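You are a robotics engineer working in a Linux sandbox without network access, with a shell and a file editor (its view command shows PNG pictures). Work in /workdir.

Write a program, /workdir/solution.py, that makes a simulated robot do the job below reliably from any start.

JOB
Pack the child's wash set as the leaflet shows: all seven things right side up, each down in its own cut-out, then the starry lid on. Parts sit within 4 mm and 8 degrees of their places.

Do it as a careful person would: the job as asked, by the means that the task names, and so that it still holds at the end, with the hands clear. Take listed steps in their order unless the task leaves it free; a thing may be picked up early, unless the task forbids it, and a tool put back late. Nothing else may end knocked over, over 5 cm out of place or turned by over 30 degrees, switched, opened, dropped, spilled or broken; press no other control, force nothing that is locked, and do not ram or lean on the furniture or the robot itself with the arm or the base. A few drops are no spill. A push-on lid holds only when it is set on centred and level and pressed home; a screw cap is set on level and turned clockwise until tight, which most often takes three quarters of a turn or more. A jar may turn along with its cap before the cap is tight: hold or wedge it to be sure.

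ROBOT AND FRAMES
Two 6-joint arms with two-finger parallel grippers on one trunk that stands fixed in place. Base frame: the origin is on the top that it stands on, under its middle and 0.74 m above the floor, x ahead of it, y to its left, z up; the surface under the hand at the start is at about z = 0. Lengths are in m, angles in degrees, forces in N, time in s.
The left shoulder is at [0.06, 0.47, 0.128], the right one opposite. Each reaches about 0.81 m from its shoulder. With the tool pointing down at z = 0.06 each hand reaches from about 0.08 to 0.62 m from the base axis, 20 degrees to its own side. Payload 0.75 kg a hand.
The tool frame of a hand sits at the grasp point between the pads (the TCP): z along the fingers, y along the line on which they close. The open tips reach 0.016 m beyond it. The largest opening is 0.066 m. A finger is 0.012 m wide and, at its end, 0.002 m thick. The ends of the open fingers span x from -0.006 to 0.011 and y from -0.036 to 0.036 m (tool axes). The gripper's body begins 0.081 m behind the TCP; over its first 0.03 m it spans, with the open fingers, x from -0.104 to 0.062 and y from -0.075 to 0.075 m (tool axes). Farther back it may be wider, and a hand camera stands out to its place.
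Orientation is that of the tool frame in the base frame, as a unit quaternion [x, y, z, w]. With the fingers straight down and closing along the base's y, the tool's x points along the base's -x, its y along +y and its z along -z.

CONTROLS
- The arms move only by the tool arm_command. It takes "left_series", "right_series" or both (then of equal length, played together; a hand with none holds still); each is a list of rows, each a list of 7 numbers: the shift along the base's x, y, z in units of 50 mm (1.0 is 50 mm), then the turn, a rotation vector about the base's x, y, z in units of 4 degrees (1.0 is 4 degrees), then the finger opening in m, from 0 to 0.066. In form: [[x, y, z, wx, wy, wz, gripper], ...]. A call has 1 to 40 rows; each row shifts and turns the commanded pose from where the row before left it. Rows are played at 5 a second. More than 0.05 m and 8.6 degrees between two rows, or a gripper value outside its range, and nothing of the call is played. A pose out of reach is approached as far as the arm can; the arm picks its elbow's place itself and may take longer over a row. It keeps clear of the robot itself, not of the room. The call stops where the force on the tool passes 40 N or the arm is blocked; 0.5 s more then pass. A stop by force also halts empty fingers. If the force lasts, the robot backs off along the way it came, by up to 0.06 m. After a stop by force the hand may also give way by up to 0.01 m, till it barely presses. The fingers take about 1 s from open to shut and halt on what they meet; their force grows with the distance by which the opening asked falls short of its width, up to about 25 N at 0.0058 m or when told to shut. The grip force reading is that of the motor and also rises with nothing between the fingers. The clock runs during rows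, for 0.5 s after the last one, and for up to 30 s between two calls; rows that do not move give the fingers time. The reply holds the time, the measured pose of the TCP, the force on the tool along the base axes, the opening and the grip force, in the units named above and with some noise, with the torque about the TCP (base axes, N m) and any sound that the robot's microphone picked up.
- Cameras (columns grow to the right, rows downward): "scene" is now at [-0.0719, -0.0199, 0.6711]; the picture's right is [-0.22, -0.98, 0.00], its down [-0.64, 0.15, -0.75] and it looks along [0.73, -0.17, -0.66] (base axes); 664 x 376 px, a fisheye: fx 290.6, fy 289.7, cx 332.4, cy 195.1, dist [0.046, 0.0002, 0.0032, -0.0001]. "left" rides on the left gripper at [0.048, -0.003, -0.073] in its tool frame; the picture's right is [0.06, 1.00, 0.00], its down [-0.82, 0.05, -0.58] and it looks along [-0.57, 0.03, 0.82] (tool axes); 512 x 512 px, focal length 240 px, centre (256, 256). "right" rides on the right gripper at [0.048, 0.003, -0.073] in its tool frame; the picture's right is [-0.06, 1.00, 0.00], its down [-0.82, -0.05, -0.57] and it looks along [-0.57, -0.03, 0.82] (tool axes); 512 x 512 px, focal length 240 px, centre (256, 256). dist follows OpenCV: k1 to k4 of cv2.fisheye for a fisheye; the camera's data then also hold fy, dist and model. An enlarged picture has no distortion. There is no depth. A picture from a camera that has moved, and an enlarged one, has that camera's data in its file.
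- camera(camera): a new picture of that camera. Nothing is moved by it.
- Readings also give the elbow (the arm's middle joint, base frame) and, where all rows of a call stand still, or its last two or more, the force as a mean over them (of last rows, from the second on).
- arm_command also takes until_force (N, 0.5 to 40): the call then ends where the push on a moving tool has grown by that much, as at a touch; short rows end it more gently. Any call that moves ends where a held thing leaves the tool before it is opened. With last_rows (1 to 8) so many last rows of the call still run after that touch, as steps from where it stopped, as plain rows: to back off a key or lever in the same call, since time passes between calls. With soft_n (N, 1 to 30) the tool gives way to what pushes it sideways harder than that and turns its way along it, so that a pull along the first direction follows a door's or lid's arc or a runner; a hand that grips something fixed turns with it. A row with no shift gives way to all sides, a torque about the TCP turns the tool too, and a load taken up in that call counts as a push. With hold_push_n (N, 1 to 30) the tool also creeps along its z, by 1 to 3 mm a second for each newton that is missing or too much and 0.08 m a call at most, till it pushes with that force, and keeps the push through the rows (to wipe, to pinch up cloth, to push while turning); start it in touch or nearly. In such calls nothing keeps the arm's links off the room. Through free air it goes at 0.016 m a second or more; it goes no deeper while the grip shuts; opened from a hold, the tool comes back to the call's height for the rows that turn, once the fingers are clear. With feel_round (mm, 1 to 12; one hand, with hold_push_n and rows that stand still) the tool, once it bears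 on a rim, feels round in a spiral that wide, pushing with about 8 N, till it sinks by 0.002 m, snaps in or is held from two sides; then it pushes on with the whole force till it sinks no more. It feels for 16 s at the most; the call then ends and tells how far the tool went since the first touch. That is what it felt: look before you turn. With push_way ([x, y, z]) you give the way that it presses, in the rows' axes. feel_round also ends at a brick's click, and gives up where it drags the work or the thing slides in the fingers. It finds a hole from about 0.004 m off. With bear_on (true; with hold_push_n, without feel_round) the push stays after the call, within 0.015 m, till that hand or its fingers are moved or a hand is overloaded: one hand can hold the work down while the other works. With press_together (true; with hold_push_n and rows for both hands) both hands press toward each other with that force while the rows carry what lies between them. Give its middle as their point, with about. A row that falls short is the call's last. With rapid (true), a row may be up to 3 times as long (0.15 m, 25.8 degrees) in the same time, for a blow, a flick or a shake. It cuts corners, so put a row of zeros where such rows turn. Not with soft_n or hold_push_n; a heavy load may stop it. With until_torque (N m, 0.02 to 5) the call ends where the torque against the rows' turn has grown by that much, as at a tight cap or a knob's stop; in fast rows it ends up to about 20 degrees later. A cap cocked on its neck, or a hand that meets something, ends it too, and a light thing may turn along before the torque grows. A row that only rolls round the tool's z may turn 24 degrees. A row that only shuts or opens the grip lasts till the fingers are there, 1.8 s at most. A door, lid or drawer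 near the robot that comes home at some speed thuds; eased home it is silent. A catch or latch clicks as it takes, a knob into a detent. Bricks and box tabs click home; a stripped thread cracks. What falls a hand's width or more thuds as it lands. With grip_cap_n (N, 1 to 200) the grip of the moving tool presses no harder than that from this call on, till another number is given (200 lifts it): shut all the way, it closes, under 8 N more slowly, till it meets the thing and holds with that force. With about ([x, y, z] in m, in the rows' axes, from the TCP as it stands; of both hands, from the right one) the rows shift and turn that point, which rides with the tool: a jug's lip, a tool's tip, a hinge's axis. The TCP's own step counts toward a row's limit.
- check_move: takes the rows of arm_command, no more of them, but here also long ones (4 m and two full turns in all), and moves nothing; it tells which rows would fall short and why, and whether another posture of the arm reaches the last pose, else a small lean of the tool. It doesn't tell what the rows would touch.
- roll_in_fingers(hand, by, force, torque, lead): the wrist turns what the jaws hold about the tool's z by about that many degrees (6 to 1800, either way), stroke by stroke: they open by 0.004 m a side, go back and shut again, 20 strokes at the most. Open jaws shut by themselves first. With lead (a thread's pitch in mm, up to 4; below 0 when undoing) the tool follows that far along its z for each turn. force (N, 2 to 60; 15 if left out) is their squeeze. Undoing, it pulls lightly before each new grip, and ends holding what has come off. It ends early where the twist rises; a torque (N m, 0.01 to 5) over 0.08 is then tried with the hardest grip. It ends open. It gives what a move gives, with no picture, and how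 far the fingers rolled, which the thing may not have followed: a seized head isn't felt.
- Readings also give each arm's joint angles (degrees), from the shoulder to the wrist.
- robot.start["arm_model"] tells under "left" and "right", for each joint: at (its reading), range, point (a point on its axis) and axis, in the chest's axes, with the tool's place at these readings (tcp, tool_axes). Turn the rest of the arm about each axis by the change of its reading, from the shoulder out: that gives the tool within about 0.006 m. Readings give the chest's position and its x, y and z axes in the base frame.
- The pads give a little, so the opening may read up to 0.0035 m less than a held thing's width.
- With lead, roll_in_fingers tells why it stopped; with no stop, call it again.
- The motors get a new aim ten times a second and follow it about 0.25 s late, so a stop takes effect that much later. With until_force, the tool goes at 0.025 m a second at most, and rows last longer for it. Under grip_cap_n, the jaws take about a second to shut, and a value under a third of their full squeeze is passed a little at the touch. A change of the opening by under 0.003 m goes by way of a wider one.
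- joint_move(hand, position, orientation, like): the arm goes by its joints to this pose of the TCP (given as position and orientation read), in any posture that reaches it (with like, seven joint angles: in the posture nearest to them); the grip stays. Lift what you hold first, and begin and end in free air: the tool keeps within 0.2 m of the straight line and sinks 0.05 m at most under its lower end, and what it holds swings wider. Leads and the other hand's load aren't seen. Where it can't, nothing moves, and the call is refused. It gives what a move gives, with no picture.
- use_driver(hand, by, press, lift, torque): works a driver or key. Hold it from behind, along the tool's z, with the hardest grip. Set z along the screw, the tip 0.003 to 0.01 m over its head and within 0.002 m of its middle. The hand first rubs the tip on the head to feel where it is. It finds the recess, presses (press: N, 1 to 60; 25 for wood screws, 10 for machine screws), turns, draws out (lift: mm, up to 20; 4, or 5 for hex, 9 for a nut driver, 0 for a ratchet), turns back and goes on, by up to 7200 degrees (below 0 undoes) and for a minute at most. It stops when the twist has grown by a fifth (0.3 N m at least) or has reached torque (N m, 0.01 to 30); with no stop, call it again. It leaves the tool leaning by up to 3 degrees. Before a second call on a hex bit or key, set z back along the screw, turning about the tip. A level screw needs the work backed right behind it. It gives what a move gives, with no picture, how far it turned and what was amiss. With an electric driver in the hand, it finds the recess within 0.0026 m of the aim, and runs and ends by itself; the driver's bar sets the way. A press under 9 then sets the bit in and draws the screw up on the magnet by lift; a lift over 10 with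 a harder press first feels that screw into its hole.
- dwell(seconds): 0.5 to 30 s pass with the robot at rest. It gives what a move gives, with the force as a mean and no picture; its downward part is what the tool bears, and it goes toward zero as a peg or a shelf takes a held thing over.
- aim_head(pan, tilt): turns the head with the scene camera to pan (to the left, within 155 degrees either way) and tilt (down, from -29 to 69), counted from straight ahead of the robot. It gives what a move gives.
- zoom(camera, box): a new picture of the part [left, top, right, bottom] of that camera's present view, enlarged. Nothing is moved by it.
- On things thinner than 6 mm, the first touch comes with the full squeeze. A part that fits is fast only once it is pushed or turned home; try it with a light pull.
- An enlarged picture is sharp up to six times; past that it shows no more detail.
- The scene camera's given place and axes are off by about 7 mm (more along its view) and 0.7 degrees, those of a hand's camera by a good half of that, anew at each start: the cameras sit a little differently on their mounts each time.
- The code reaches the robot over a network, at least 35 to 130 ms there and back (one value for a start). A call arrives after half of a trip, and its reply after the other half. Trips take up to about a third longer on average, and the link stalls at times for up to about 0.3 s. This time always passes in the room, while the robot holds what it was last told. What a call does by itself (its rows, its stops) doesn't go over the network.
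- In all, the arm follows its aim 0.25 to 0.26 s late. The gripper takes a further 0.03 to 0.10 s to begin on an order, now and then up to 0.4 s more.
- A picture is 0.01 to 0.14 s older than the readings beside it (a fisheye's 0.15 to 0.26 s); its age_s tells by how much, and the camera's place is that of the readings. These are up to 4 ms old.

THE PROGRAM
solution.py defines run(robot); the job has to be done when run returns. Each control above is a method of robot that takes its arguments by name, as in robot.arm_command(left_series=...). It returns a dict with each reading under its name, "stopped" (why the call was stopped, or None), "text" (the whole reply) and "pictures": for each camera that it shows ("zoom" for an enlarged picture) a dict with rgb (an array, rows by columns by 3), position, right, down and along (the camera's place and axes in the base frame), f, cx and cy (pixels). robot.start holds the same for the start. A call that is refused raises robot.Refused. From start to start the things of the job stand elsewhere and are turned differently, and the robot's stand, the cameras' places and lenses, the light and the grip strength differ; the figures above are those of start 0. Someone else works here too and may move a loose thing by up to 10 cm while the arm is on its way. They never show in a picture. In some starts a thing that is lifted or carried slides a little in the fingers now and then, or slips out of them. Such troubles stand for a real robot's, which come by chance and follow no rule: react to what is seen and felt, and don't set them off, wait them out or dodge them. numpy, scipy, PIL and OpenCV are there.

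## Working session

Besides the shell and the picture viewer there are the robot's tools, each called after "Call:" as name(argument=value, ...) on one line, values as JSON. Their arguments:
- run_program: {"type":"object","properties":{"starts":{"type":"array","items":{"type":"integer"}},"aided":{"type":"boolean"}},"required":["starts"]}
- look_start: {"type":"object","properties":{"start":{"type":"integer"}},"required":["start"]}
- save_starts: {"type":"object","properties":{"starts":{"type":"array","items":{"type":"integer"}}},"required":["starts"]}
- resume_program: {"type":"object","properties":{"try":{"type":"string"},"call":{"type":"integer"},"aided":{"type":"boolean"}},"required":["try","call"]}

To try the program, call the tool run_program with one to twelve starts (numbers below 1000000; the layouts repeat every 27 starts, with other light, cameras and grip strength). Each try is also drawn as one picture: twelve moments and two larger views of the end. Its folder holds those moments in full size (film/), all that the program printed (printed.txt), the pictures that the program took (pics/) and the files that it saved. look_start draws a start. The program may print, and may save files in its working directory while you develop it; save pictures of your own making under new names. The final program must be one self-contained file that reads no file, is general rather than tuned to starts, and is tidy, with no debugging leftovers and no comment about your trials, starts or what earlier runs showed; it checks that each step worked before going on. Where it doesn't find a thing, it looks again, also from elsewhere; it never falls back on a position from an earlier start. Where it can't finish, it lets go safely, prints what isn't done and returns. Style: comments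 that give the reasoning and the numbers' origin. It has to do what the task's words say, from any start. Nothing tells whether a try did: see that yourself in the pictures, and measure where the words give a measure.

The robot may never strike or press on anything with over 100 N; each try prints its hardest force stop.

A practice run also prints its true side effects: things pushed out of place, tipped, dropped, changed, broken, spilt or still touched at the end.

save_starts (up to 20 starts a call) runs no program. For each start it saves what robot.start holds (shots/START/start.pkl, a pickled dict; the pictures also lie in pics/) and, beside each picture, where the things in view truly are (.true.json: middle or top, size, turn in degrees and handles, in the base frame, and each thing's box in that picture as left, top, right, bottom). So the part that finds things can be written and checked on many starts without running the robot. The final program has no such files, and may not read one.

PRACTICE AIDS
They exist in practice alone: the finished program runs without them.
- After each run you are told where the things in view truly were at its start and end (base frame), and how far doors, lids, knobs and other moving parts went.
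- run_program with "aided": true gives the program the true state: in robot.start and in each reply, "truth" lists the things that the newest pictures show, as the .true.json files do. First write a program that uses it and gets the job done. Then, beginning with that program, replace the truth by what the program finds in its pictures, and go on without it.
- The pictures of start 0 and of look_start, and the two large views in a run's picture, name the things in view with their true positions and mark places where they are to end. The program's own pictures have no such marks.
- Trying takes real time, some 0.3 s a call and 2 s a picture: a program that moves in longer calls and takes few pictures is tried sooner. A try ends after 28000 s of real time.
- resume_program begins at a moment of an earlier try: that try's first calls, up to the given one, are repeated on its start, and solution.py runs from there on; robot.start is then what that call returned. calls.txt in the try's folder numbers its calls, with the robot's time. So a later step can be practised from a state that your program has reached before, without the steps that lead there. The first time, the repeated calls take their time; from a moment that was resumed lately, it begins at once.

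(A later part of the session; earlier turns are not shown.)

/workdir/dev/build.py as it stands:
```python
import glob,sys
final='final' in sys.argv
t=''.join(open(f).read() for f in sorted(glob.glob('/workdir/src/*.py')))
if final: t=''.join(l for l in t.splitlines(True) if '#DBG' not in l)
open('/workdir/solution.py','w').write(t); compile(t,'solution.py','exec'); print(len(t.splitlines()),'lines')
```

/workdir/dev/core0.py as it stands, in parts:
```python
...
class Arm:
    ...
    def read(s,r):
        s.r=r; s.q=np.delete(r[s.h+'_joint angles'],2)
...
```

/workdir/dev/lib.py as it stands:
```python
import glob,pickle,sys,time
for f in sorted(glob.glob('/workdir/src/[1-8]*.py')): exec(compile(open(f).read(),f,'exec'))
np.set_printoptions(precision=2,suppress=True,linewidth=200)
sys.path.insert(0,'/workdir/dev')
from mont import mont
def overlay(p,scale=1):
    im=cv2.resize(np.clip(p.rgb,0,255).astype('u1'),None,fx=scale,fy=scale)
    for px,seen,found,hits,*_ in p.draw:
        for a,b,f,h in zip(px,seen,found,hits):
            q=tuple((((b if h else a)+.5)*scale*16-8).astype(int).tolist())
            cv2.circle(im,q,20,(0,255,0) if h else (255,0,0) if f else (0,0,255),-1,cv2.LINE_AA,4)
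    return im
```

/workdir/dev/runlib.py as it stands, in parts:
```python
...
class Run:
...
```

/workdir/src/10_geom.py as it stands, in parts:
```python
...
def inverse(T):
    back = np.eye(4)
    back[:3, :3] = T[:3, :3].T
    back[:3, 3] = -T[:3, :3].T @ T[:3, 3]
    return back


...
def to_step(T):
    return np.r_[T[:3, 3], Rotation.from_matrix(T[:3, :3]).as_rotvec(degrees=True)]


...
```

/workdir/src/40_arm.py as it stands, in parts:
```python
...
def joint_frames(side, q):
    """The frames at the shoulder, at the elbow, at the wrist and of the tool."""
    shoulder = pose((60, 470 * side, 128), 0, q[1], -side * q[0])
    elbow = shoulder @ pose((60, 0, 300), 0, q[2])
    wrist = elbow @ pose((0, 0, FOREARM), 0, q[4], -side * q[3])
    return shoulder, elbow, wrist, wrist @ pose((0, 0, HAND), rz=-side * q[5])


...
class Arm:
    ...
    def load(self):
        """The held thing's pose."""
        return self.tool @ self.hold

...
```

```bash
cd /workdir && cat src/60_job.py | tail -n +271; cat src/90_run.py; cat tmp/e5.py; cat tmp/m1.py
```

```text
        self.first_look()
        for _ in range(5):
            self.line_up()
            arm.nudge(self.tool_for(0), free=False)
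            self.look()
            left = foot_heights(thing, arm.load, self.goal()).max()
            note('  lowered', left, to_step(inverse(self.goal()) @ arm.load), arm.force)  #DBG
            if left < self.depth - 4:
                if left > 2.5:
                    arm.nudge(shifted(arm.tool, -left * UP), free=False)
                return
            arm.nudge(shifted(arm.tool, (GAP + max(self.depth - left, 0)) * UP), free=False)
            self.look()
        raise Setback(f"the {thing.name} doesn't go down into its place")


def is_seated(thing, found, box_place):
    """A thing can't jam in its cut-out: it is on the floor, or has an edge on the insert.

    That edge is then 10 mm too high and its middle 5 mm. The other limits are the task's.
    """
    home = box_place @ nearest_home(thing, inverse(box_place) @ found.place)
    off, heights = inverse(home) @ found.place, foot_heights(thing, found.place, home)
    note('seat', thing.name, found.share, found.hits, to_step(off))  #DBG
    return (found.share > 0.35 and heights.max() < 7.5 and heights.mean() < 3 and tilt_of(off) < 15
            and np.linalg.norm(off[:2, 3]) < 4 and abs(yaw_of(off)) < 8)


def confirm_packed(arm, thing, place, box_place, table):
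    """Looks from above at a thing that nothing holds, and counts it as packed if it is seated."""
    picture = arm.look(block_round(thing, place, 90))
    hidden = picture.mask([(thing, place)] + table.contents(box_place), 6)
    box_place = see_box(picture, box_place, hidden, table)
    found = fit(thing, picture, place, [3, 3, 4, 2, 2, 2], (12, 10, 8, 5, 3, 3),
                table.walls_before(picture, apply(place, thing.middle)))
    if is_seated(thing, found, box_place):
        table.set_packed(thing, nearest_home(thing, inverse(box_place) @ found.place))
    return thing in table.packed


# --------------------------------------------------------------------------------------
# The job
# --------------------------------------------------------------------------------------

class Job:
    TRIES = 8       # for one thing, before the others get their turn; then as many again

    def __init__(self, robot):
        self.robot, self.table = robot, Table(robot)
        self.arms = [Arm(robot, 'left'), Arm(robot, 'right')]
        self.tries, self.failures, self.doubted = Counter(), [], set()
        self.lid_on = False

    def attempt(self, step, *arguments):
        try:
            step(*arguments)
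            return True
        except Exception as trouble:    # a setback, a refused call, or a picture that makes no sense
            print(f'Setback: {trouble}.')
            if not isinstance(trouble, Setback): import traceback; traceback.print_exc(); print('BUG', traceback.format_exc())  #DBG
            note('SETBACK', trouble)  #DBG
            return False

    def park(self, arm):
        """Up and to the side, where the head sees the table past it. A load is kept lower."""
        goal = tool_pose((300, 400 * arm.side - 20, 170 if arm.held else 300), 0)
        if np.linalg.norm((arm.tool - goal)[:3, 3]) > 30:
            arm.rise(CLEAR - (lowest(arm.held, arm.load) if arm.held else apply(arm.tool, Fingers.TIP)[2]))
            travel(arm, goal, self.table)

    def clear(self, arm):
        """Whatever went before, leaves the hand empty and parked."""
        if not arm.in_step:
            arm.resume()
        if arm.asked == 0:
            arm.grip(0)         # a stop may have halted the fingers
        if arm.held and arm.opening < EMPTY:
            self.table.places[arm.held], arm.held = levelled(arm.load), None
        elif arm.held:
            self.park(arm)
            self.table.survey(self.arms)
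            goal = Planner(self.table, [arm], arm.held).set_down(arm, inverse(arm.hold), arm.opening)[1]
            put_on_table(arm, self.table.places[arm.held] if goal is None else goal, self.table)
        elif arm.asked == 0 and arm.opening > EMPTY:
            let_go(arm, arm.opening + 8)
        self.park(arm)

    def clear_both(self):
        for arm in sorted(self.arms, key=lambda arm: arm.held is not None):
            self.clear(arm)

    def views(self, arm, point):
        """Goes to each easy pose in turn from which the hand's camera looks down on a point."""
        way = unit((point - arm.shoulder) * [1, 1, 0])
        for back, height, lean in ((75, 200, 15), (150, 180, 25), (230, 160, 35), (300, 150, 40)):
            view = tool_pose((*(point - back * way)[:2], height), np.degrees(np.arctan2(way[1], way[0])), lean)
            q = arm.solve(view)
            if comfortable(q, -5) and Obstacles(self.table).gap(arm, q, gripper_points(WIDEST)) > 15:
                arm.asked = WIDEST
                travel(arm, view, self.table)
                yield arm.look()

    def calibrate(self, arm):
        """Learns how far the arm's readings are off, from a view of the box as the head found it."""
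        table = self.table
        self.clear_both()
        arm.find_fingertips()
        table.survey(self.arms)
        place = table.box_place
        for picture in self.views(arm, place[:3, 3]):
            found = locate(table.box, picture, place, 60, range(-9, 10, 3), [15, 15, 15, 4, 4, 4],
                           heights=(-10, 10), rough=20)
            note('level', arm.hand, found and (found.score, found.share, found.hits))  #DBG
            if found and found.share > 0.6:
                read, true = arm.read, place @ inverse(found.place) @ arm.tool
                self.park(arm)
                if not table.survey(self.arms) or misfit(table.box, table.box_place, place) > 3:
                    raise Setback('the box has been moved')
                arm.correct(read, true)
                note('   error', arm.shift, Rotation.from_matrix(arm.turn).as_rotvec(degrees=True))  #DBG
                return
        raise Setback(f"the {arm.hand} hand's camera doesn't find the box")

    def find(self, thing):
        """With the head; failing that with the hands, as the box may hide it from the head."""
        table = self.table
        if table.survey(self.arms, thing):
            return
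        points = apply(table.box_place, at_height(np.vstack([[0, 0], rectangle(380, 320)]), 0))
        if thing in table.places:
            points = np.vstack([points, table.places[thing][:3, 3]])
        for arm in self.arms:
            for point in points:
                picture = next(self.views(arm, point), None)
                if picture and table.find(thing, [picture], arm.look):
                    return
            self.park(arm)
        self.tries[thing] += 3
        raise Setback(f"I can't find the {thing.name}")

    def approach(self, thing):
        """Hovers over the thing: (its pose, the move). Plans anew if it lies otherwise than thought."""
        table = self.table
        for _ in range(3):
            expected = table.places[thing]
            move = Planner(table, [arm for arm in self.arms if arm.ready], thing, self.failures).plan()
            note('MOVE', thing.name, move.arm.hand, move.cost, move.final, 'lean', lean_of(expected @ move.grasp), 'opening', move.opening, 'goal', to_step(move.goal))  #DBG
            for arm in self.arms:
                if arm is not move.arm:
                    self.park(arm)
            self.failures.append((move.arm, expected @ move.grasp))     # till it has worked
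            move.arm.asked = move.opening
            travel(move.arm, hover_over(thing, expected, move.grasp), table)
            place = sight(move.arm, thing, table)
            if (np.linalg.norm((apply(place, thing.middle) - apply(expected, thing.middle))[:2]) < 14
                    and np.linalg.norm(to_step(inverse(expected) @ place)[3:]) < 8):
                return place, move
            self.failures.pop()
            table.record(thing, place)
        raise Setback(f"I can't make out how the {thing.name} lies")

    def check_contents(self):
        """Before the lid goes on: the box's pose as exactly as the head can tell, and a look inside.

        The hands see better than the head, so the head may doubt each thing only once.
        """
        table = self.table
        picture = table.head.look(block_round(table.box, table.box_place, 15))
        contents = table.contents(table.box_place)
        box = fit(table.box, picture, table.box_place, ON_TABLE, (8, 5, 3, 3), picture.mask(contents))
        note('box close', box.share, box.hits, to_step(inverse(table.box_place) @ box.place))  #DBG
        table.box_place = box.place
        for thing, place in table.contents(box.place):
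            found = fit(thing, picture, place, [2, 2, 2, 2, 2, 2], (8, 5, 3, 3),
                        table.walls_before(picture, apply(place, thing.middle)))
            if not is_seated(thing, found, box.place) and thing not in self.doubted:
                self.doubted.add(thing)
                table.set_packed(thing, None)
                raise Setback(f'the {thing.name} seems to be out of its place')

    def check_lid(self):
        """A lid that has caught on the rim is 9 mm too high at its middle, and 4 degrees aslant."""
        table = self.table
        place, table.box_place = see_lid(table.places[LID], table.box_place, table, self.arms)
        off = inverse(table.box_place @ HOMES[LID]) @ place
        note('lid seat', to_step(off))  #DBG
        self.lid_on = abs(off[2, 3]) < 5 and np.linalg.norm(off[:2, 3]) < 8 and tilt_of(off) < 2 and abs(yaw_of(off)) < 8
        return self.lid_on

    def put_home(self, arm, goal):
        thing, table = arm.held, self.table
        insertion = Insertion(arm, goal, table)
        insertion.run()
        if thing is LID:
            table.places[LID], table.box_place = insertion.goal(), insertion.box_place
            let_go(arm, thing.width + 16)
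            self.park(arm)
            seated = self.check_lid()
        else:
            table.places[thing] = goal
            let_go(arm, thing.width + 4)    # the box's wall leaves some fingers no more room
            seated = confirm_packed(arm, thing, insertion.goal(), insertion.box_place, table)
        if not seated:
            raise Setback(f"the {thing.name} isn't down in its place")

    def advance(self, thing):
        """One look over the table and one move of the thing: home, or to where it can go home from."""
        table = self.table
        self.clear_both()
        if len(self.failures) > 1:
            table.astray.add(thing)
        self.find(thing)
        in_box = table.over_box(apply(table.places[thing], thing.middle))
        if thing is LID and not in_box:
            self.check_contents()
        elif thing is LID and self.attempt(self.check_lid) and self.lid_on:
            return
        place, move = self.approach(thing)
        if not (in_box and thing is not LID and confirm_packed(move.arm, thing, place, table.box_place, table)):
            pick(thing, place, move, table)
            if move.final:
                self.put_home(move.arm, move.goal)
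            else:
                put_on_table(move.arm, move.goal, table)
        self.failures.clear()

    def undone(self):
        return [thing for thing in THINGS if thing not in self.table.packed] + [LID] * (not self.lid_on)

    def run(self):
        try:
            for arm in self.arms * 3:
                if not arm.ready:
                    self.attempt(self.calibrate, arm)
            while self.undone() and any(arm.ready for arm in self.arms):
                thing = min(self.undone()[:-1] or [LID], key=lambda thing: self.tries[thing] // self.TRIES)
                if self.tries[thing] >= 2 * self.TRIES:
                    break
                self.tries[thing] += 1
                self.attempt(self.advance, thing)
        finally:
            any(self.attempt(self.clear_both) for _ in range(3))
            names = ', '.join(thing.name for thing in self.undone())
            print(f'Not done: {names}.' if names else 'The set is packed and the lid is on.')


def run(robot):
    try:  #DBG
        Job(robot).run()  #DBG
    finally:  #DBG
        print('time', CLOCK[0]); dbg_save()  #DBG
    return  #DBG
    Job(robot).run()
import random
def run(robot):
    global carry
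    rnd=random.Random(int(abs(robot.start['left_position'][0])*1e7)+SEED)
    victims=set(rnd.sample(THINGS+[LID],NDROP)); real_carry=carry
    def carry(arm,goal,table):
        thing=arm.held
        if thing not in victims: return real_carry(arm,goal,table)
        victims.discard(thing)
        def play(commands):
            del arm.play
            rows=arm.rows(commands)[:40]; k=rnd.randrange(len(rows))
            rows=[r[:6]+[(thing.width+8)/1000 if i>=k else 0.0] for i,r in enumerate(rows)][:k+4]
            arm.take_readings(robot.arm_command(**{arm.hand+'_series':rows}))
            arm.take_readings(robot.arm_command(**{arm.hand+'_series':[[0]*6+[(thing.width+8)/1000]]*3}))
            arm.command,arm.in_step=arm.joints,False
            r=robot.camera(camera='scene'); next(COUNTER)
            t=[(x['centre'],x.get('tilt')) for x in r.get('truth',[]) if x['name'].endswith(thing.name)]
            print('DROP',thing.name,t); note('DROP',thing.name,t)
            raise Setback('dropped')
        arm.play=play
        real_carry(arm,goal,table)
    try: Job(robot).run()
    finally: print('time', CLOCK[0]); dbg_save()
SEED,NDROP=1,3
exec(open('/workdir/dev/runlib.py').read())
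r=Run(sys.argv[1]); t0,t1=float(sys.argv[2]),float(sys.argv[3])
for m in r.moves:
    t,hand,start,path,cmd,end,bias,_,way,free,force=m
    if t0<=t<=t1:
        side=1 if hand=='left' else -1
        print('%.1f'%t,hand,len(path),'goal',path[-1].round(1),'miss',(end-path[-1]).round(1),'bias',bias.round(1),'tool',joint_frames(side,end)[3][:3,3].round(0),force)
```

```bash
cd /workdir && python3 dev/build.py && grep -v -E "settle|search|track|held |lined|  box |^ *[0-9.]+ box " runs/023_start0/log.txt | cut -c1-200 | head -150
```

```text
2169 lines
   0.8 travel left [300.0 380.0 300.0] gap 26.46 of 8 rows 9
   4.3 travel right [300.0 -420.0 300.0] gap 124.49 of 8 rows 15
   9.6 fingers left 1.00 [1.5 -0.4 -3.7 0.4 -0.3 0.2] [0.9 1.0 1.2]
   9.6 leaflet [552.7 -45.5 0.0] 0.69
   9.6 leaflet [549.2 -45.5 1.5] 0.71
   9.6 edges {'left': np.float64(572.0), 'far': np.float64(774.0), 'right': np.float64(626.0)} correction [1.6 -5.0 3.5 -0.5 -0.1 0.1]
   9.6 travel left [371.8 0.9 200.0] gap 38.85 of 8 rows 17
  20.1 level left 0.74 0.91 643
  20.1 travel left [300.0 380.0 300.0] gap 38.46 of 8 rows 17
  24.8    error [-2.0 7.6 -0.4] [1.2 1.5 -2.0]
  29.7 fingers right 1.00 [3.5 -0.9 -1.4 -0.2 0.0 -0.3] [0.9 1.0 1.2]
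  29.7 travel right [364.2 -118.1 200.0] gap 132.60 of 8 rows 14
  36.8 level right 0.65 0.91 643
  36.8 travel right [300.0 -420.0 300.0] gap 133.79 of 8 rows 14
  40.8    error [-2.2 -0.3 -0.9] [-3.0 -2.2 3.0]
  40.8 MOVE toothbrush carton left 0.09 False lean 0.24 opening 40 goal [140.0 120.0 0.0 0.0 0.0 90.0]
  40.8 travel left [286.3 421.2 93.2] gap 37.17 of 8 rows 9
  55.2 sight toothbrush carton 0.60 1.00 184 [-3.5 -5.7 -0.1 0.5 -0.3 -0.2]
  62.4 gripped toothbrush carton 20.50 [-0.2 -0.3 -1.1 -0.5 -0.3 0.2]
  64.4 travel left [140.1 139.7 94.6] gap 39.11 of 8 rows 15
  71.6   down 8.00 0.29
  73.0   down 2.00 -0.36
  74.3   down -4.00 1.45
  75.7   down -10.00 6.69
  79.7 travel left [300.0 380.0 300.0] gap 25.86 of 8 rows 15
  83.6 MOVE toothbrush carton right 1.78 True lean 16.20 opening 40 goal [478.5 -25.2 5.0 0.0 0.0 92.8]
  83.6 travel right [143.0 93.2 94.7] gap 32.71 of 8 rows 28
  93.7 sight toothbrush carton 0.71 1.00 101 [-1.7 -0.1 -1.9 0.1 1.5 -0.9]
 102.1 gripped toothbrush carton 20.70 [-0.1 -1.2 -0.5 -0.3 0.1 -0.2]
 104.1 travel right [479.4 -49.3 94.4] gap 13.74 of 8 rows 14
 121.2   lowered 4.42 [-1.0 0.1 2.3 1.0 1.4 0.3] [-11.0, -11.1, 1.1]
 125.5 seat toothbrush carton 0.95 97 [-0.8 0.7 2.8 0.3 0.9 -0.1]
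 125.5 travel right [300.0 -420.0 300.0] gap 28.70 of 8 rows 19
 130.4 MOVE balm tin left 0.37 False lean 7.98 opening 52 goal [260.0 0.0 0.0 0.0 0.0 -30.0]
 130.4 travel left [118.9 253.1 93.2] gap 6.40 of 4.40 rows 19
 138.8 sight balm tin 0.76 0.89 32 [-1.3 -2.9 -2.1 0.1 -0.1 8.0]
 144.7 gripped balm tin 32.50 [-0.4 0.3 1.4 -0.4 0.3 -0.3]
 146.7 travel left [259.3 -2.4 93.2] gap 22.03 of 7.79 rows 11
 153.4   down 8.00 -1.66
 154.7   down 2.00 -0.06
 156.1   down -4.00 2.06
 157.8   down -10.00 7.47
 160.9 travel left [300.0 380.0 300.0] gap 32.11 of 8 rows 19
 165.7 MOVE balm tin right 0.46 True lean 8.03 opening 52 goal [483.8 -151.5 5.0 0.0 0.0 122.8]
 165.7 travel right [269.0 0.1 93.2] gap 43.51 of 8 rows 21
 174.3 sight balm tin 0.85 0.89 32 [-2.6 -1.5 -1.6 -0.2 0.2 2.7]
 176.2 SETBACK I lost sight of the balm tin
 177.9 travel right [300.0 -420.0 300.0] gap 35.95 of 8 rows 21
 183.1 MOVE balm tin right 0.50 True lean 8.05 opening 52 goal [483.8 -151.5 5.0 0.0 0.0 167.8]
 183.1 travel right [254.8 45.6 93.2] gap 44.02 of 8 rows 24
 192.8 sight balm tin 0.86 0.97 35 [-2.2 -4.0 -2.0 -0.0 -0.0 2.4]
 198.6 gripped balm tin 32.40 [-0.5 0.9 0.9 -0.0 0.3 0.1]
 200.5 travel right [479.9 -148.1 93.9] gap 15.20 of 8 rows 27
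 218.4   lowered 1.44 [-0.0 0.4 0.9 0.9 -0.9 0.3] [-9.1, -6.6, 0.6]
 221.7 seat balm tin 0.94 34 [0.7 -0.3 -2.3 -0.0 0.2 -0.4]
 221.7 travel right [300.0 -420.0 300.0] gap 27.26 of 8 rows 23
 227.4 MOVE tooth gel carton left 0.69 True lean 15.85 opening 48 goal [426.8 0.0 5.0 0.0 0.0 -87.1]
 227.4 travel left [472.6 364.1 94.6] gap 37.87 of 8 rows 15
 233.9 sight tooth gel carton 0.82 0.71 54 [-16.4 0.9 8.5 -0.1 -0.1 -0.5]
 233.9 MOVE tooth gel carton left 0.66 True lean 15.92 opening 48 goal [426.8 0.0 5.0 0.0 0.0 -87.1]
 233.9 travel left [473.0 380.5 94.6] gap 39.68 of 8 rows 2
 235.6 sight tooth gel carton 0.79 0.92 100 [9.3 1.8 -10.1 -0.3 1.8 0.4]
 240.6 gripped tooth gel carton 29.10 [-0.3 -0.4 -0.4 -0.1 -0.1 -0.2]
 242.4 travel left [426.8 1.0 94.1] gap 11.85 of 8 rows 16
 261.0   lowered 1.91 [-0.1 -0.2 0.7 -1.0 1.0 0.0] [-9.1, 9.8, 0.0]
 263.8 seat tooth gel carton 0.91 99 [0.1 0.1 -0.9 0.2 -0.3 -0.1]
 263.8 travel left [300.0 380.0 300.0] gap 28.55 of 8 rows 19
 268.8 MOVE shampoo left 0.22 False lean 0.19 opening 58 goal [260.0 0.0 0.0 0.0 0.0 90.0]
 268.8 travel left [406.3 154.2 93.1] gap 36.23 of 8 rows 30
 278.0 sight shampoo 0.74 0.94 129 [-0.8 2.2 -3.0 -0.4 -0.1 -0.7]
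 285.2 gripped shampoo 39.30 [0.7 0.1 1.3 -0.5 -0.1 -0.1]
 287.2 travel left [260.0 -11.3 91.4] gap 13.27 of 8 rows 16
 291.2 DROP shampoo [([0.352, 0.115, 0.013], 180)]
 291.2 SETBACK dropped
 293.6 travel left [300.0 380.0 300.0] gap 26.28 of 8 rows 21
 298.8 MOVE shampoo left 13.43 False lean 41.78 opening 58 goal [342.7 161.6 48.0 23.5 -87.8 23.5]
 298.8 travel left [284.8 104.9 105.3] gap 36.66 of 8 rows 14
 320.7 sight shampoo 0.78 0.93 81 [-18.0 17.3 17.7 61.8 -72.6 78.9]
 320.7 MOVE shampoo left 2.51 False lean 30.22 opening 58 goal [340.0 160.0 0.0 -0.0 -0.0 -150.0]
 320.7 travel left [320.8 118.5 138.7] gap 7.65 of 5.28 rows 19
 337.3 sight shampoo None
 337.3 SETBACK the shampoo isn't where it was
 337.3 travel left [300.0 380.0 300.0] gap 29.19 of 8 rows 24
 350.8 MOVE shampoo left 13.51 False lean 41.80 opening 58 goal [342.7 161.6 48.0 23.5 -87.8 23.5]
 350.8 travel left [284.7 105.1 105.2] gap 36.83 of 8 rows 14
 372.8 sight shampoo 0.77 0.94 82 [-18.2 17.1 18.1 62.0 -71.2 78.2]
 372.8 MOVE shampoo left 2.58 False lean 30.17 opening 58 goal [340.0 160.0 0.0 0.0 0.0 30.0]
 372.8 travel left [323.6 122.4 136.2] gap 9.11 of 6.16 rows 16
 389.7 sight shampoo 0.75 0.91 79 [6.6 1.9 15.4 1.9 24.6 8.3]
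 389.7 MOVE shampoo left 4.43 False lean 46.21 opening 58 goal [340.0 160.0 0.0 0.0 0.0 30.0]
 389.7 travel left [348.8 129.1 135.3] gap 23.31 of 8 rows 4
 403.3 sight shampoo 0.57 0.83 72 [2.2 -27.5 41.3 178.5 -23.4 -2.0]
 403.3 SETBACK I can't make out how the shampoo lies
 403.3 travel left [300.0 380.0 300.0] gap 22.91 of 8 rows 13
 407.6 MOVE shampoo left 13.39 False lean 41.78 opening 58 goal [342.7 161.6 48.0 23.5 -87.8 23.5]
 407.6 travel left [284.7 104.8 105.5] gap 37.04 of 8 rows 14
 431.9 sight shampoo 0.61 0.99 95 [7.4 -1.1 37.3 -4.7 -6.5 0.7]
 431.9 MOVE shampoo left 17.62 False lean 25.86 opening 58 goal [340.0 160.0 26.0 46.6 -173.9 -0.0]
 431.9 travel left [309.4 97.1 102.2] gap 28.98 of 8 rows 31
 441.2 sight shampoo 0.84 0.84 81 [-2.4 4.5 3.1 5.2 1.2 -0.1]
 456.4 gripped shampoo 18.50 [-1.6 -0.3 4.5 0.3 -0.2 -0.6]
 456.4 SETBACK the fingers closed to 18 mm on the shampoo
 461.2 travel left [300.0 380.0 300.0] gap 29.06 of 8 rows 38
 469.9 MOVE shampoo left 8.68 False lean 18.22 opening 44 goal [372.1 204.8 14.5 -26.2 47.1 -112.7]
 469.9 travel left [363.4 136.4 110.9] gap 41.93 of 8 rows 13
 495.6 travel left [300.0 380.0 300.0] gap 36.51 of 8 rows 13
 499.2 MOVE shampoo left 8.68 False lean 18.33 opening 44 goal [335.5 168.0 14.4 -14.8 58.2 -140.0]
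 499.2 travel left [361.6 140.8 109.8] gap 41.91 of 8 rows 20
 534.1 travel left [300.0 380.0 300.0] gap 36.51 of 8 rows 20
 539.1 MOVE shampoo left 9.52 False lean 18.21 opening 44 goal [346.5 148.7 20.0 -87.8 -23.5 23.5]
 539.1 travel left [366.4 129.8 109.6] gap 39.90 of 8 rows 13
 567.4 travel left [300.0 380.0 300.0] gap 36.51 of 8 rows 13
 571.0 SETBACK no hand can get at the shampoo and its place
 571.0 MOVE soap carton left 0.24 True lean 0.36 opening 62 goal [360.2 18.5 5.0 0.0 0.0 -87.1]
 571.0 travel left [270.4 240.3 93.2] gap 29.85 of 8 rows 10
 610.8 sight soap carton 0.78 0.77 80 [4.0 2.4 -2.2 0.6 0.1 -0.6]
 614.4 travel left [300.0 380.0 300.0] gap 30.43 of 8 rows 10
 617.4 MOVE soap carton left 0.41 True lean 7.93 opening 62 goal [360.2 18.5 5.0 0.0 0.0 92.9]
 617.4 travel left [267.7 239.7 94.1] gap 25.21 of 8 rows 27
 634.6 travel left [300.0 380.0 300.0] gap 26.80 of 8 rows 27
 641.0 MOVE soap carton left 0.98 True lean 16.08 opening 62 goal [360.2 18.5 5.0 0.0 0.0 -87.1]
 641.0 travel left [261.3 238.2 93.3] gap 34.70 of 8 rows 27
 666.6 travel left [300.0 380.0 300.0] gap 35.14 of 8 rows 28
 673.2 MOVE soap carton left 1.24 True lean 0.40 opening 62 goal [360.2 18.5 5.0 0.0 0.0 -87.1]
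 673.2 travel left [270.3 240.3 93.2] gap 29.08 of 8 rows 10
 693.7 sight soap carton 0.77 0.77 80 [3.7 2.4 -2.3 0.7 0.0 -0.6]
 697.4 travel left [300.0 380.0 300.0] gap 29.31 of 8 rows 10
 700.4 MOVE soap carton left 1.40 True lean 7.93 opening 62 goal [360.2 18.5 5.0 0.0 0.0 92.9]
 700.4 travel left [267.6 239.6 94.1] gap 24.41 of 8 rows 27
 724.3 travel left [300.0 380.0 300.0] gap 26.81 of 8 rows 27
 730.7 MOVE soap carton left 1.47 True lean 24.09 opening 62 goal [360.2 18.5 5.0 0.0 0.0 -87.1]
 730.7 travel left [263.8 238.7 94.9] gap 30.63 of 8 rows 17
 753.5 travel left [300.0 380.0 300.0] gap 26.68 of 8 rows 16
 757.7 MOVE soap carton left 1.90 True lean 23.92 opening 62 goal [360.2 18.5 5.0 0.0 0.0 92.9]
 757.7 travel left [276.5 241.7 92.9] gap 36.37 of 8 rows 10
 778.2 sight soap carton 0.64 0.93 77 [5.0 5.7 -5.1 0.6 -0.3 -0.3]
 798.1 gripped soap carton 43.30 [2.3 1.3 -0.8 1.7 -2.6 0.2]
 800.0 travel left [359.6 26.6 93.2] gap 13.20 of 8 rows 16
 805.5 travel left [300.0 380.0 170.0] gap 17.53 of 8 rows 17
 809.9 travel left [224.2 113.1 93.2] gap 19.67 of 8 rows 13
 845.8   down 8.00 3.55
 848.8 travel left [300.0 380.0 300.0] gap 36.51 of 8 rows 15
 852.7 MOVE soap carton left 1.32 True lean 8.45 opening 62 goal [360.2 18.5 5.0 0.0 0.0 -87.1]
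 852.7 travel left [219.0 118.7 94.3] gap 30.62 of 8 rows 15
 884.3 sight soap carton 0.88 0.84 87 [0.0 0.1 -1.4 -0.2 0.4 -0.3]
 907.2 gripped soap carton 43.10 [5.6 -0.0 -1.4 -0.4 -8.6 -0.0]
 909.2 travel left [360.1 18.6 95.8] gap 15.18 of 8 rows 8
 912.9 travel left [300.0 380.0 170.0] gap 15.55 of 8 rows 16
 917.0 travel left [220.0 160.1 95.8] gap 35.36 of 8 rows 15
 956.3   down 8.00 1.60
```

```bash
cd /workdir && python3 tmp/m1.py 023_start0 400 700 | cut -c1-250
```

```text
403.3 left 4 goal [33.7 31.2 73.9 40.5 96.5 75.5] miss [-0.1  0.1 -0.2 -0.4  0.3 -0. ] bias [-0.   0.1 -0.   0.1 -0.1  0.1] tool [352. 123. 135.] [-10.8, 6.8, -1.4]
407.6 left 13 goal [ 21.5 -18.4  95.2   0.6 101.3  23.6] miss [-0.  -0.2  0.1  0.1 -0.4  0.4] bias [ 0.   0.1  0.1  0.2 -0.2  0.1] tool [303. 372. 301.] [5.8, -3.3, 5.5]
431.9 left 14 goal [ 66.4  44.1  54.3 -19.3 117.6  22. ] miss [ 0.2 -0.1  0.2  0.2  0.1 -0.4] bias [ 0.   0.1  0.   0.2 -0.1 -0.1] tool [284.  97. 106.] [-6.1, 13.7, -1.3]
441.2 left 31 goal [  67.5   25.2   82.8  -26.1   79.4 -156.5] miss [ 0.   0.1 -0.1  0.2 -0.4  0.3] bias [-0.1  0.2 -0.   0.1 -0.1  0.1] tool [311.  88. 102.] [4.8, -10.8, -1.0]
443.5 left 4 goal [  68.    28.2   88.6  -32.4   73.1 -150.3] miss [-0.2 -0.2  0.2  0.3 -0.3 -0.4] bias [-0.1  0.2  0.   0.1  0.  -0. ] tool [320. 100.  58.] [0.9, -1.6, 2.4]
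445.2 left 3 goal [  66.    30.2   92.   -34.1   67.6 -149. ] miss [-0.1 -0.1 -0.3  0.6  0.2 -0.1] bias [-0.   0.2 -0.1 -0.   0.1  0.1] tool [333. 110.  29.] [-1.5, -1.7, 7.1]
446.6 left 2 goal [  65.7   30.5   91.8  -33.5   67.8 -149.9] miss [ 0.3 -0.4 -0.1 -0.1  0.   0.4] bias [ 0.   0.3  0.1 -0.3  0.1  0.2] tool [333. 110.  29.] [-2.4, 0.2, 8.4]
448.0 left 2 goal [  65.7   30.5   91.8  -33.6   67.8 -149.7] miss [ 0.4 -0.3 -0.1 -0.3  0.   0.2] bias [-0.1  0.4  0.1 -0.2  0.1  0. ] tool [333. 109.  29.] [-3.5, 0.9, 10.3]
449.3 left 2 goal [  65.8   30.5   91.9  -33.9   67.8 -149.5] miss [ 0.3 -0.4 -0.1 -0.  -0.  -0.2] bias [-0.2  0.5  0.2 -0.1  0.1 -0. ] tool [333. 109.  29.] [-1.8, -2.0, 12.4]
450.7 left 2 goal [  65.8   30.5   91.9  -33.9   67.8 -149.4] miss [ 0.3 -0.5 -0.  -0.1 -0.1 -0.3] bias [-0.3  0.7  0.3 -0.1  0.1  0.1] tool [333. 109.  29.] [-1.5, -5.9, 13.8]
461.2 left 4 goal [  70.    26.6   85.7  -32.8   77.8 -151.2] miss [ 0.5 -0.7  2.9 -2.  -2.6  2.2] bias [-0.4  0.8  0.3 -0.1  0.1  0.2] tool [311.  94.  82.] [0.2, 0.4, -4.2]
469.9 left 38 goal [ 21.5 -18.4  95.2   0.6 101.3  23.6] miss [-2.   2.  -0.9  1.8  2.5 -0.6] bias [-0.4  0.8  0.3 -0.1  0.1  0.2] tool [302. 376. 296.] [-1.8, 0.9, -4.6]
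495.6 left 13 goal [ 41.9  13.9  96.6  17.1  57.6 -25.5] miss [ 0.   2.1 -2.3 -1.4  4.   1.6] bias [ 0.   0.4  0.6 -0.5 -0.3  0.4] tool [365. 132. 104.] [-7.3, 6.2, -1.2]
499.2 left 13 goal [ 21.5 -18.4  95.2   0.6 101.3  23.6] miss [-1.2  1.7 -0.7  1.3  2.3 -0.2] bias [ 0.   0.4  0.6 -0.5 -0.3  0.4] tool [301. 374. 296.] [-2.1, -0.2, -5.0]
534.1 left 20 goal [ 41.5  13.3  97.7  17.5  57.4 153.5] miss [ 0.3 -1.6  4.1  0.4 -5.5 -1.1] bias [ 0.4  0.   0.8 -0.9 -0.7  0.5] tool [361. 134. 104.] [1.3, -0.8, 3.0]
539.1 left 20 goal [ 21.5 -18.4  95.2   0.6 101.3  23.6] miss [-1.3  1.6 -0.6  0.9  1.8 -0.5] bias [ 0.4  0.   0.8 -0.9 -0.7  0.5] tool [303. 375. 296.] [0.2, -1.7, -4.6]
567.4 left 13 goal [ 46.   34.6  63.    5.7  97.8 -16.3] miss [ 0.9  2.6 -3.3 -1.5  3.5  1.1] bias [ 0.8 -0.4  1.  -1.2 -1.1  0.6] tool [367. 120. 106.] [-9.2, 10.8, -2.2]
571.0 left 13 goal [ 21.5 -18.4  95.2   0.6 101.3  23.6] miss [-0.8  0.5 -0.4  0.7  1.1 -0.2] bias [ 0.8 -0.4  1.  -1.2 -1.1  0.6] tool [301. 374. 300.] [4.5, -1.9, 1.0]
610.8 left 10 goal [ 48.3  -3.  120.3  -0.2  60.5  63.7] miss [-0.6  0.3  0.2  1.9 -0.8 -2.6] bias [ 1.1 -0.6  1.1 -1.4 -1.5  0.7] tool [271. 230.  91.] [2.2, -1.7, 2.7]
612.8 left 4 goal [ 47.6   2.5 124.4  -0.5  51.5  62.6] miss [-0.9 -0.1  0.5  2.5 -0.7 -3.2] bias [ 1.3 -0.7  1.  -1.5 -1.2  1.1] tool [274. 235.  44.] [-0.1, -0.8, 3.3]
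614.4 left 3 goal [ 46.7  -1.9 121.5   1.9  58.5  59.6] miss [-0.8 -0.   0.5  2.  -0.3 -2.6] bias [ 1.3 -0.7  1.  -1.5 -1.2  1.1] tool [272. 236.  80.] [-0.2, -0.8, -5.1]
617.4 left 10 goal [ 21.5 -18.4  95.2   0.6 101.3  23.6] miss [-0.   0.9 -0.2  0.4  1.   0.7] bias [ 1.3 -0.7  1.  -1.5 -1.2  1.1] tool [301. 371. 297.] [-0.4, -1.4, -5.2]
634.6 left 27 goal [  44.3   -0.9  117.9    7.6   65.  -123.9] miss [ 3.2 -1.5  1.4 -4.8 -2.8  4.7] bias [ 1.3 -1.   1.1 -1.5 -1.5  0.9] tool [268. 230.  95.] [-1.7, 2.2, 1.6]
641.0 left 27 goal [ 21.5 -18.4  95.2   0.6 101.3  23.6] miss [-0.5  0.4 -0.2  0.6  1.1 -0.4] bias [ 1.3 -1.   1.1 -1.5 -1.5  0.9] tool [300. 374. 300.] [-0.8, 0.9, -4.6]
666.6 left 27 goal [ 59.8  -6.3 125.9 -19.7  55.6 -94.1] miss [ 3.5 -0.7  1.5 -5.7 -1.2  5.8] bias [ 1.4 -1.1  1.2 -1.5 -1.5  1. ] tool [260. 226.  96.] [0.4, 0.7, 2.5]
673.2 left 28 goal [ 21.5 -18.4  95.2   0.6 101.3  23.6] miss [-0.2  0.2 -0.   0.3  0.7  0.4] bias [ 1.4 -1.1  1.2 -1.5 -1.5  1. ] tool [300. 373. 300.] [0.4, 0.5, -4.7]
693.7 left 10 goal [ 48.3  -3.1 120.4  -0.3  60.4  63.7] miss [-0.2 -0.2  0.   1.8 -0.4 -2.6] bias [ 1.5 -1.1  1.2 -1.5 -1.5  0.9] tool [270. 229.  95.] [0.9, 0.7, 3.3]
695.8 left 4 goal [ 47.8   2.5 124.3  -0.6  51.5  62.9] miss [-0.4 -0.8  0.6  2.6 -0.5 -3.3] bias [ 1.5 -1.1  1.2 -1.5 -1.4  1.3] tool [272. 232.  48.] [0.6, -1.1, 3.8]
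697.4 left 3 goal [ 47.3  -2.2 121.9   1.8  57.9  59.8] miss [-0.4 -0.7  0.6  1.8 -0.2 -2.3] bias [ 1.5 -1.1  1.2 -1.5 -1.4  1.3] tool [268. 233.  83.] [-0.2, 0.1, -5.4]
```

```bash
cd /workdir && ls runs/023_start0 | head; sed -n 1,5p runs/023_start0/calls.txt | cut -c1-300; awk 'NR>=230 && NR<=300' runs/023_start0/calls.txt | cut -c1-220
```

```text
calls.txt
film
film.png
fits.pkl
log.txt
pics
printed.txt
solution.py
1 0.8 s joint_move
2 3.5 s arm_command
3 4.3 s joint_move
4 8.3 s arm_command
5 9.6 s arm_command
230 456.4 s arm_command
231 457.4 s arm_command
232 459.5 s arm_command
233 461.2 s arm_command
234 469.9 s arm_command
235 469.9 s zoom
236 470.0 s zoom
237 471.1 s zoom
238 480.8 s zoom
239 495.6 s arm_command
240 499.2 s arm_command
241 499.2 s zoom
242 499.3 s zoom
243 501.2 s zoom
244 515.3 s zoom
245 534.1 s arm_command
246 539.1 s arm_command
247 539.1 s zoom
248 539.2 s zoom
249 540.9 s zoom
250 551.9 s zoom
251 567.4 s arm_command
252 571.0 s arm_command
253 571.1 s zoom
254 571.1 s zoom
255 572.7 s zoom
256 582.2 s zoom
257 590.9 s zoom
258 591.0 s zoom
259 592.1 s zoom
260 600.2 s zoom
261 607.1 s zoom
262 610.8 s arm_command
263 610.8 s zoom
264 612.8 s arm_command
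265 614.4 s arm_command
266 617.4 s arm_command
267 617.4 s zoom
268 617.5 s zoom
269 618.5 s zoom
270 627.4 s zoom
271 634.6 s arm_command
272 641.0 s arm_command
273 641.1 s zoom
274 641.2 s zoom
275 642.2 s zoom
276 650.9 s zoom
277 659.2 s zoom
278 666.6 s arm_command
279 673.2 s arm_command
280 673.2 s zoom
281 673.3 s zoom
282 674.5 s zoom
283 682.8 s zoom
284 689.8 s zoom
285 693.7 s arm_command
286 693.8 s zoom
287 695.8 s arm_command
288 697.4 s arm_command
289 700.4 s arm_command
290 700.4 s zoom
291 700.5 s zoom
292 701.5 s zoom
293 709.8 s zoom
294 717.2 s zoom
295 724.3 s arm_command
296 730.7 s arm_command
297 730.7 s zoom
298 730.8 s zoom
299 732.0 s zoom
300 740.2 s zoom
```

```bash
cd /workdir && cat > tmp/m2.py <<'EOF'
exec(open('/workdir/dev/runlib.py').read())
r=Run(sys.argv[1]); t0,t1=float(sys.argv[2]),float(sys.argv[3])
for m in r.moves:
    t,hand,start,path,cmd,end,bias,_,way,free,force=m
    if t0<=t<=t1:
        side=1 if hand=='left' else -1
        A=joint_frames(side,path[-1]+bias)[3]; B=joint_frames(side,end)[3]; C=joint_frames(side,cmd)[3]
        print('%.1f'%t,hand,len(path),'end - (goal+bias)',(B-A)[:3,3].round(1),to_step(B@inverse(A))[3:].round(1),' end-cmd',(B-C)[:3,3].round(1),to_step(B@inverse(C))[3:].round(1))
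EOF
python3 tmp/m2.py 023_start0 430 700; grep -n -E "456.4|457.4|459.5|461.2" runs/023_start0/log.txt; cat runs/023_start0/printed.txt | head -40
```

```text
431.9 left 14 end - (goal+bias) [-1.8 -0.1  1.5] [ 0.1  0.3 -0.4]  end-cmd [-1.2  3.2 -6.6] [1.2 0.8 0. ]
441.2 left 31 end - (goal+bias) [-0.4 -1.8  1.1] [-0.5 -0.1 -0. ]  end-cmd [  0.3   1.3 -14.6] [1.4 0.8 0.7]
443.5 left 4 end - (goal+bias) [-0.1 -0.3  1.5] [-0.4  0.2 -0.3]  end-cmd [ 0.7  3.  -2.6] [ 0.4  0.7 -0.1]
445.2 left 3 end - (goal+bias) [-0.4 -1.4  2.9] [-0.6  0.3  0.3]  end-cmd [-3.6 -0.7 -1.1] [ 0.2  0.8 -0.1]
446.6 left 2 end - (goal+bias) [-1.3 -3.3  5.4] [-0.9 -0.3 -0. ]  end-cmd [-3.8 -3.4  1.5] [-0.5 -0.2 -0.1]
448.0 left 2 end - (goal+bias) [-1.5 -4.7  6.7] [-1.  -0.5 -0.4]  end-cmd [-3.9 -4.8  2.8] [-0.6 -0.3 -0.4]
449.3 left 2 end - (goal+bias) [-1.7 -5.9  8.2] [-1.2 -0.4 -0.7]  end-cmd [-4.2 -5.9  4.2] [-0.5 -0.1 -1.2]
450.7 left 2 end - (goal+bias) [-2.1 -6.8  9.5] [-1.3 -0.5 -1. ]  end-cmd [-4.6 -6.8  5.6] [-0.6 -0.2 -1.5]
461.2 left 4 end - (goal+bias) [-2.2 -0.9  1. ] [-1.6 -2.  -1.3]  end-cmd [ -1.4   4.9 -17.4] [ 0.7 -1.3 -1. ]
469.9 left 38 end - (goal+bias) [-1.8  1.9  0.7] [-0.8  2.9  0.3]  end-cmd [-0.5 -0.7 -8.8] [-0.4  4.6 -0.3]
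495.6 left 13 end - (goal+bias) [-0.1  0.7 -0.7] [ 2.3  2.2 -0.4]  end-cmd [-2.2  6.3 -8.9] [3.4 3.3 0.1]
499.2 left 13 end - (goal+bias) [-2.4  0.5  0.7] [-0.7  3.1  0.2]  end-cmd [-1.1 -2.2 -8.7] [-0.2  4.7 -0.5]
534.1 left 20 end - (goal+bias) [-0.2 -0.1 -1.7] [-2.4 -2.2  0.4]  end-cmd [-0.   2.  -5.2] [-2.1 -1.6  0.4]
539.1 left 20 end - (goal+bias) [0.  1.9 0.1] [-0.7  3.1  0.4]  end-cmd [ 1.2 -0.9 -9.4] [-0.2  4.7  0.3]
567.4 left 13 end - (goal+bias) [ 0.6 -0.4 -1.5] [ 2.6  2.  -0. ]  end-cmd [ -0.    2.8 -10. ] [3.5 2.9 0.6]
571.0 left 13 end - (goal+bias) [-1.4  1.6  3. ] [-1.   2.2  0.3]  end-cmd [-0.1 -1.1 -6.5] [-0.5  3.9 -0.4]
610.8 left 10 end - (goal+bias) [ 0.8 -2.3 -0.8] [-1.3  2.6 -0.1]  end-cmd [ 0.6 -0.2 -2.4] [-1.  3.  0.]
612.8 left 4 end - (goal+bias) [ 1.5  0.2 -1. ] [-1.6  2.6  0.2]  end-cmd [-1.3  0.2 -2.6] [-1.3  3.1 -0.2]
614.4 left 3 end - (goal+bias) [ 0.9  0.7 -0.8] [-1.3  2.7  0.1]  end-cmd [ -4.3   3.2 -12.2] [ 0.   4.1 -0.3]
617.4 left 10 end - (goal+bias) [-0.5 -0.4 -0.6] [-0.7  3.   0.5]  end-cmd [  0.8  -3.1 -10.2] [-0.2  4.7  0.4]
634.6 left 27 end - (goal+bias) [ 1.2 -2.   0.9] [ 1.1 -3.   0.5]  end-cmd [-1.5  3.8 -4.4] [ 2.2 -2.2  1. ]
641.0 left 27 end - (goal+bias) [-1.4  1.7  0.4] [-0.8  3.1 -0. ]  end-cmd [ 0.3 -0.  -9.1] [-0.1  4.7 -0.6]
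666.6 left 27 end - (goal+bias) [ 0.9 -1.3  0.2] [ 1.  -2.9  0.5]  end-cmd [ 1.1  1.1 -1.3] [ 1.2 -2.6  1.2]
673.2 left 28 end - (goal+bias) [-0.5  1.6  0.1] [-0.7  2.7  0.6]  end-cmd [ 0.9 -1.1 -9.4] [-0.2  4.4 -0.1]
693.7 left 10 end - (goal+bias) [ 1.1 -2.  -0. ] [-1.1  2.6 -0.3]  end-cmd [ 0.9  0.  -1.7] [-0.7  3.1 -0.3]
695.8 left 4 end - (goal+bias) [ 0.1 -0.8  1.2] [-1.7  2.6 -0.2]  end-cmd [-2.7 -0.8 -0.4] [-1.3  3.  -0.7]
697.4 left 3 end - (goal+bias) [-0.   0.9  0.5] [-1.1  2.6 -0. ]  end-cmd [ -5.1   3.5 -10.9] [ 0.2  4.  -0.5]
328: 456.4 gripped shampoo 18.50 [-1.6 -0.3 4.5 0.3 -0.2 -0.6]
329: 456.4 SETBACK the fingers closed to 18 mm on the shampoo
330: 461.2 travel left [300.0 380.0 300.0] gap 29.06 of 8 rows 38
Setback: I lost sight of the balm tin.
DROP shampoo [([0.352, 0.115, 0.013], 180)]
Setback: dropped.
Setback: the shampoo isn't where it was.
Setback: I can't make out how the shampoo lies.
Setback: the fingers closed to 18 mm on the shampoo.
Setback: the left arm is held back.
Setback: the left arm is held back.
Setback: the left arm is held back.
Setback: no hand can get at the shampoo and its place.
Setback: the left arm is held back.
Setback: the left arm is held back.
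Setback: the left arm is held back.
Setback: the left arm is held back.
Setback: the left arm is held back.
Setback: the left arm is held back.
Setback: the left arm is held back.
Setback: the left arm is held back.
Setback: the left arm is held back.
Setback: the left arm is held back.
Setback: the left arm is held back.
Setback: the left arm is held back.
Setback: the left arm is held back.
DROP cream tin [([0.352, -0.036, 0.027], 0)]
Setback: dropped.
DROP bath boat [([0.203, -0.018, 0.02], 0)]
Setback: dropped.
Setback: no hand can get at the shampoo and its place.
Setback: I can't make out how the shampoo lies.
Setback: no hand can get at the shampoo and its place.
Setback: I can't make out how the shampoo lies.
Setback: no hand can get at the shampoo and its place.
Setback: the shampoo isn't where it was.
Not done: shampoo, lid.
time 1752.3
```

```bash
cd /workdir && cat > tmp/m3.py <<'EOF'
exec(open('/workdir/dev/runlib.py').read())
import glob, pickle
allm=[]
for d in sorted(glob.glob('/workdir/runs/02[0-3]_*')):
    try: F,M,L=pickle.load(open(d+'/fits.pkl','rb'))
    except Exception as e: print(d,e); continue
    ms=[(abs(m[5]-m[3][-1]).max(),m[0],m[1]) for m in M if m[9]]
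    a=np.array([m[0] for m in ms]); allm.append(a)
    big=[(round(x[0],1),round(x[1]),x[2][0]) for x in ms if x[0]>1.3]
    print(d[-12:],len(a),'p90 %.2f max %.2f'%(np.percentile(a,90),a.max()),big[:10], 'bias max %.2f'%max(abs(m[6]).max() for m in M))
EOF
python3 tmp/m3.py
```

```text
/workdir/runs/020_start3 [Errno 2] No such file or directory: '/workdir/runs/020_start3/fits.pkl'
/021_start40 112 p90 0.54 max 1.11 [] bias max 0.90
/021_start43 136 p90 0.91 max 2.40 [(np.float64(1.4), 226, 'l'), (np.float64(1.7), 244, 'l'), (np.float64(1.3), 357, 'l'), (np.float64(2.4), 422, 'l'), (np.float64(1.4), 423, 'l')] bias max 1.50
/021_start46 131 p90 0.68 max 1.63 [(np.float64(1.6), 466, 'l')] bias max 0.71
/021_start48 118 p90 0.66 max 0.99 [] bias max 0.73
/022_start51 128 p90 0.60 max 0.81 [] bias max 0.53
/022_start52 99 p90 0.61 max 1.16 [] bias max 0.47
/022_start53 119 p90 0.65 max 1.58 [(np.float64(1.6), 125, 'l')] bias max 0.63
/022_start54 141 p90 0.64 max 1.01 [] bias max 0.54
/022_start55 124 p90 0.65 max 1.23 [] bias max 1.08
/022_start56 101 p90 0.59 max 1.13 [] bias max 0.56
/022_start57 101 p90 0.53 max 0.96 [] bias max 0.65
/022_start58 111 p90 0.62 max 0.99 [] bias max 0.66
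/022_start59 89 p90 0.59 max 1.07 [] bias max 0.69
/022_start60 106 p90 0.64 max 1.26 [] bias max 0.70
/022_start61 125 p90 0.58 max 1.43 [(np.float64(1.4), 266, 'l')] bias max 0.50
/022_start62 144 p90 0.53 max 1.24 [] bias max 1.13
s/023_start0 250 p90 2.35 max 5.80 [(np.float64(2.5), 470, 'l'), (np.float64(4.0), 496, 'l'), (np.float64(2.3), 499, 'l'), (np.float64(5.5), 534, 'l'), (np.float64(1.8), 539, 'l'), (np.float64(3.5), 567, 'l'), (np.float64(2.6), 611, 'l'), (np.float64(3.2), 613, 'l'), (np.float64(4.8), 635, 'l'), (np.float64(5.8), 667, 'l')] bias max 1.50
s/023_start1 173 p90 0.55 max 0.82 [] bias max 0.46
/023_start10 175 p90 0.61 max 1.16 [] bias max 0.90
/023_start11 134 p90 0.63 max 0.94 [] bias max 0.48
s/023_start4 166 p90 0.67 max 1.45 [(np.float64(1.4), 374, 'l')] bias max 0.88
s/023_start6 118 p90 0.69 max 1.55 [(np.float64(1.6), 340, 'l')] bias max 0.95
s/023_start7 136 p90 0.55 max 1.11 [] bias max 0.96
s/023_start9 160 p90 0.66 max 1.15 [] bias max 0.68
```

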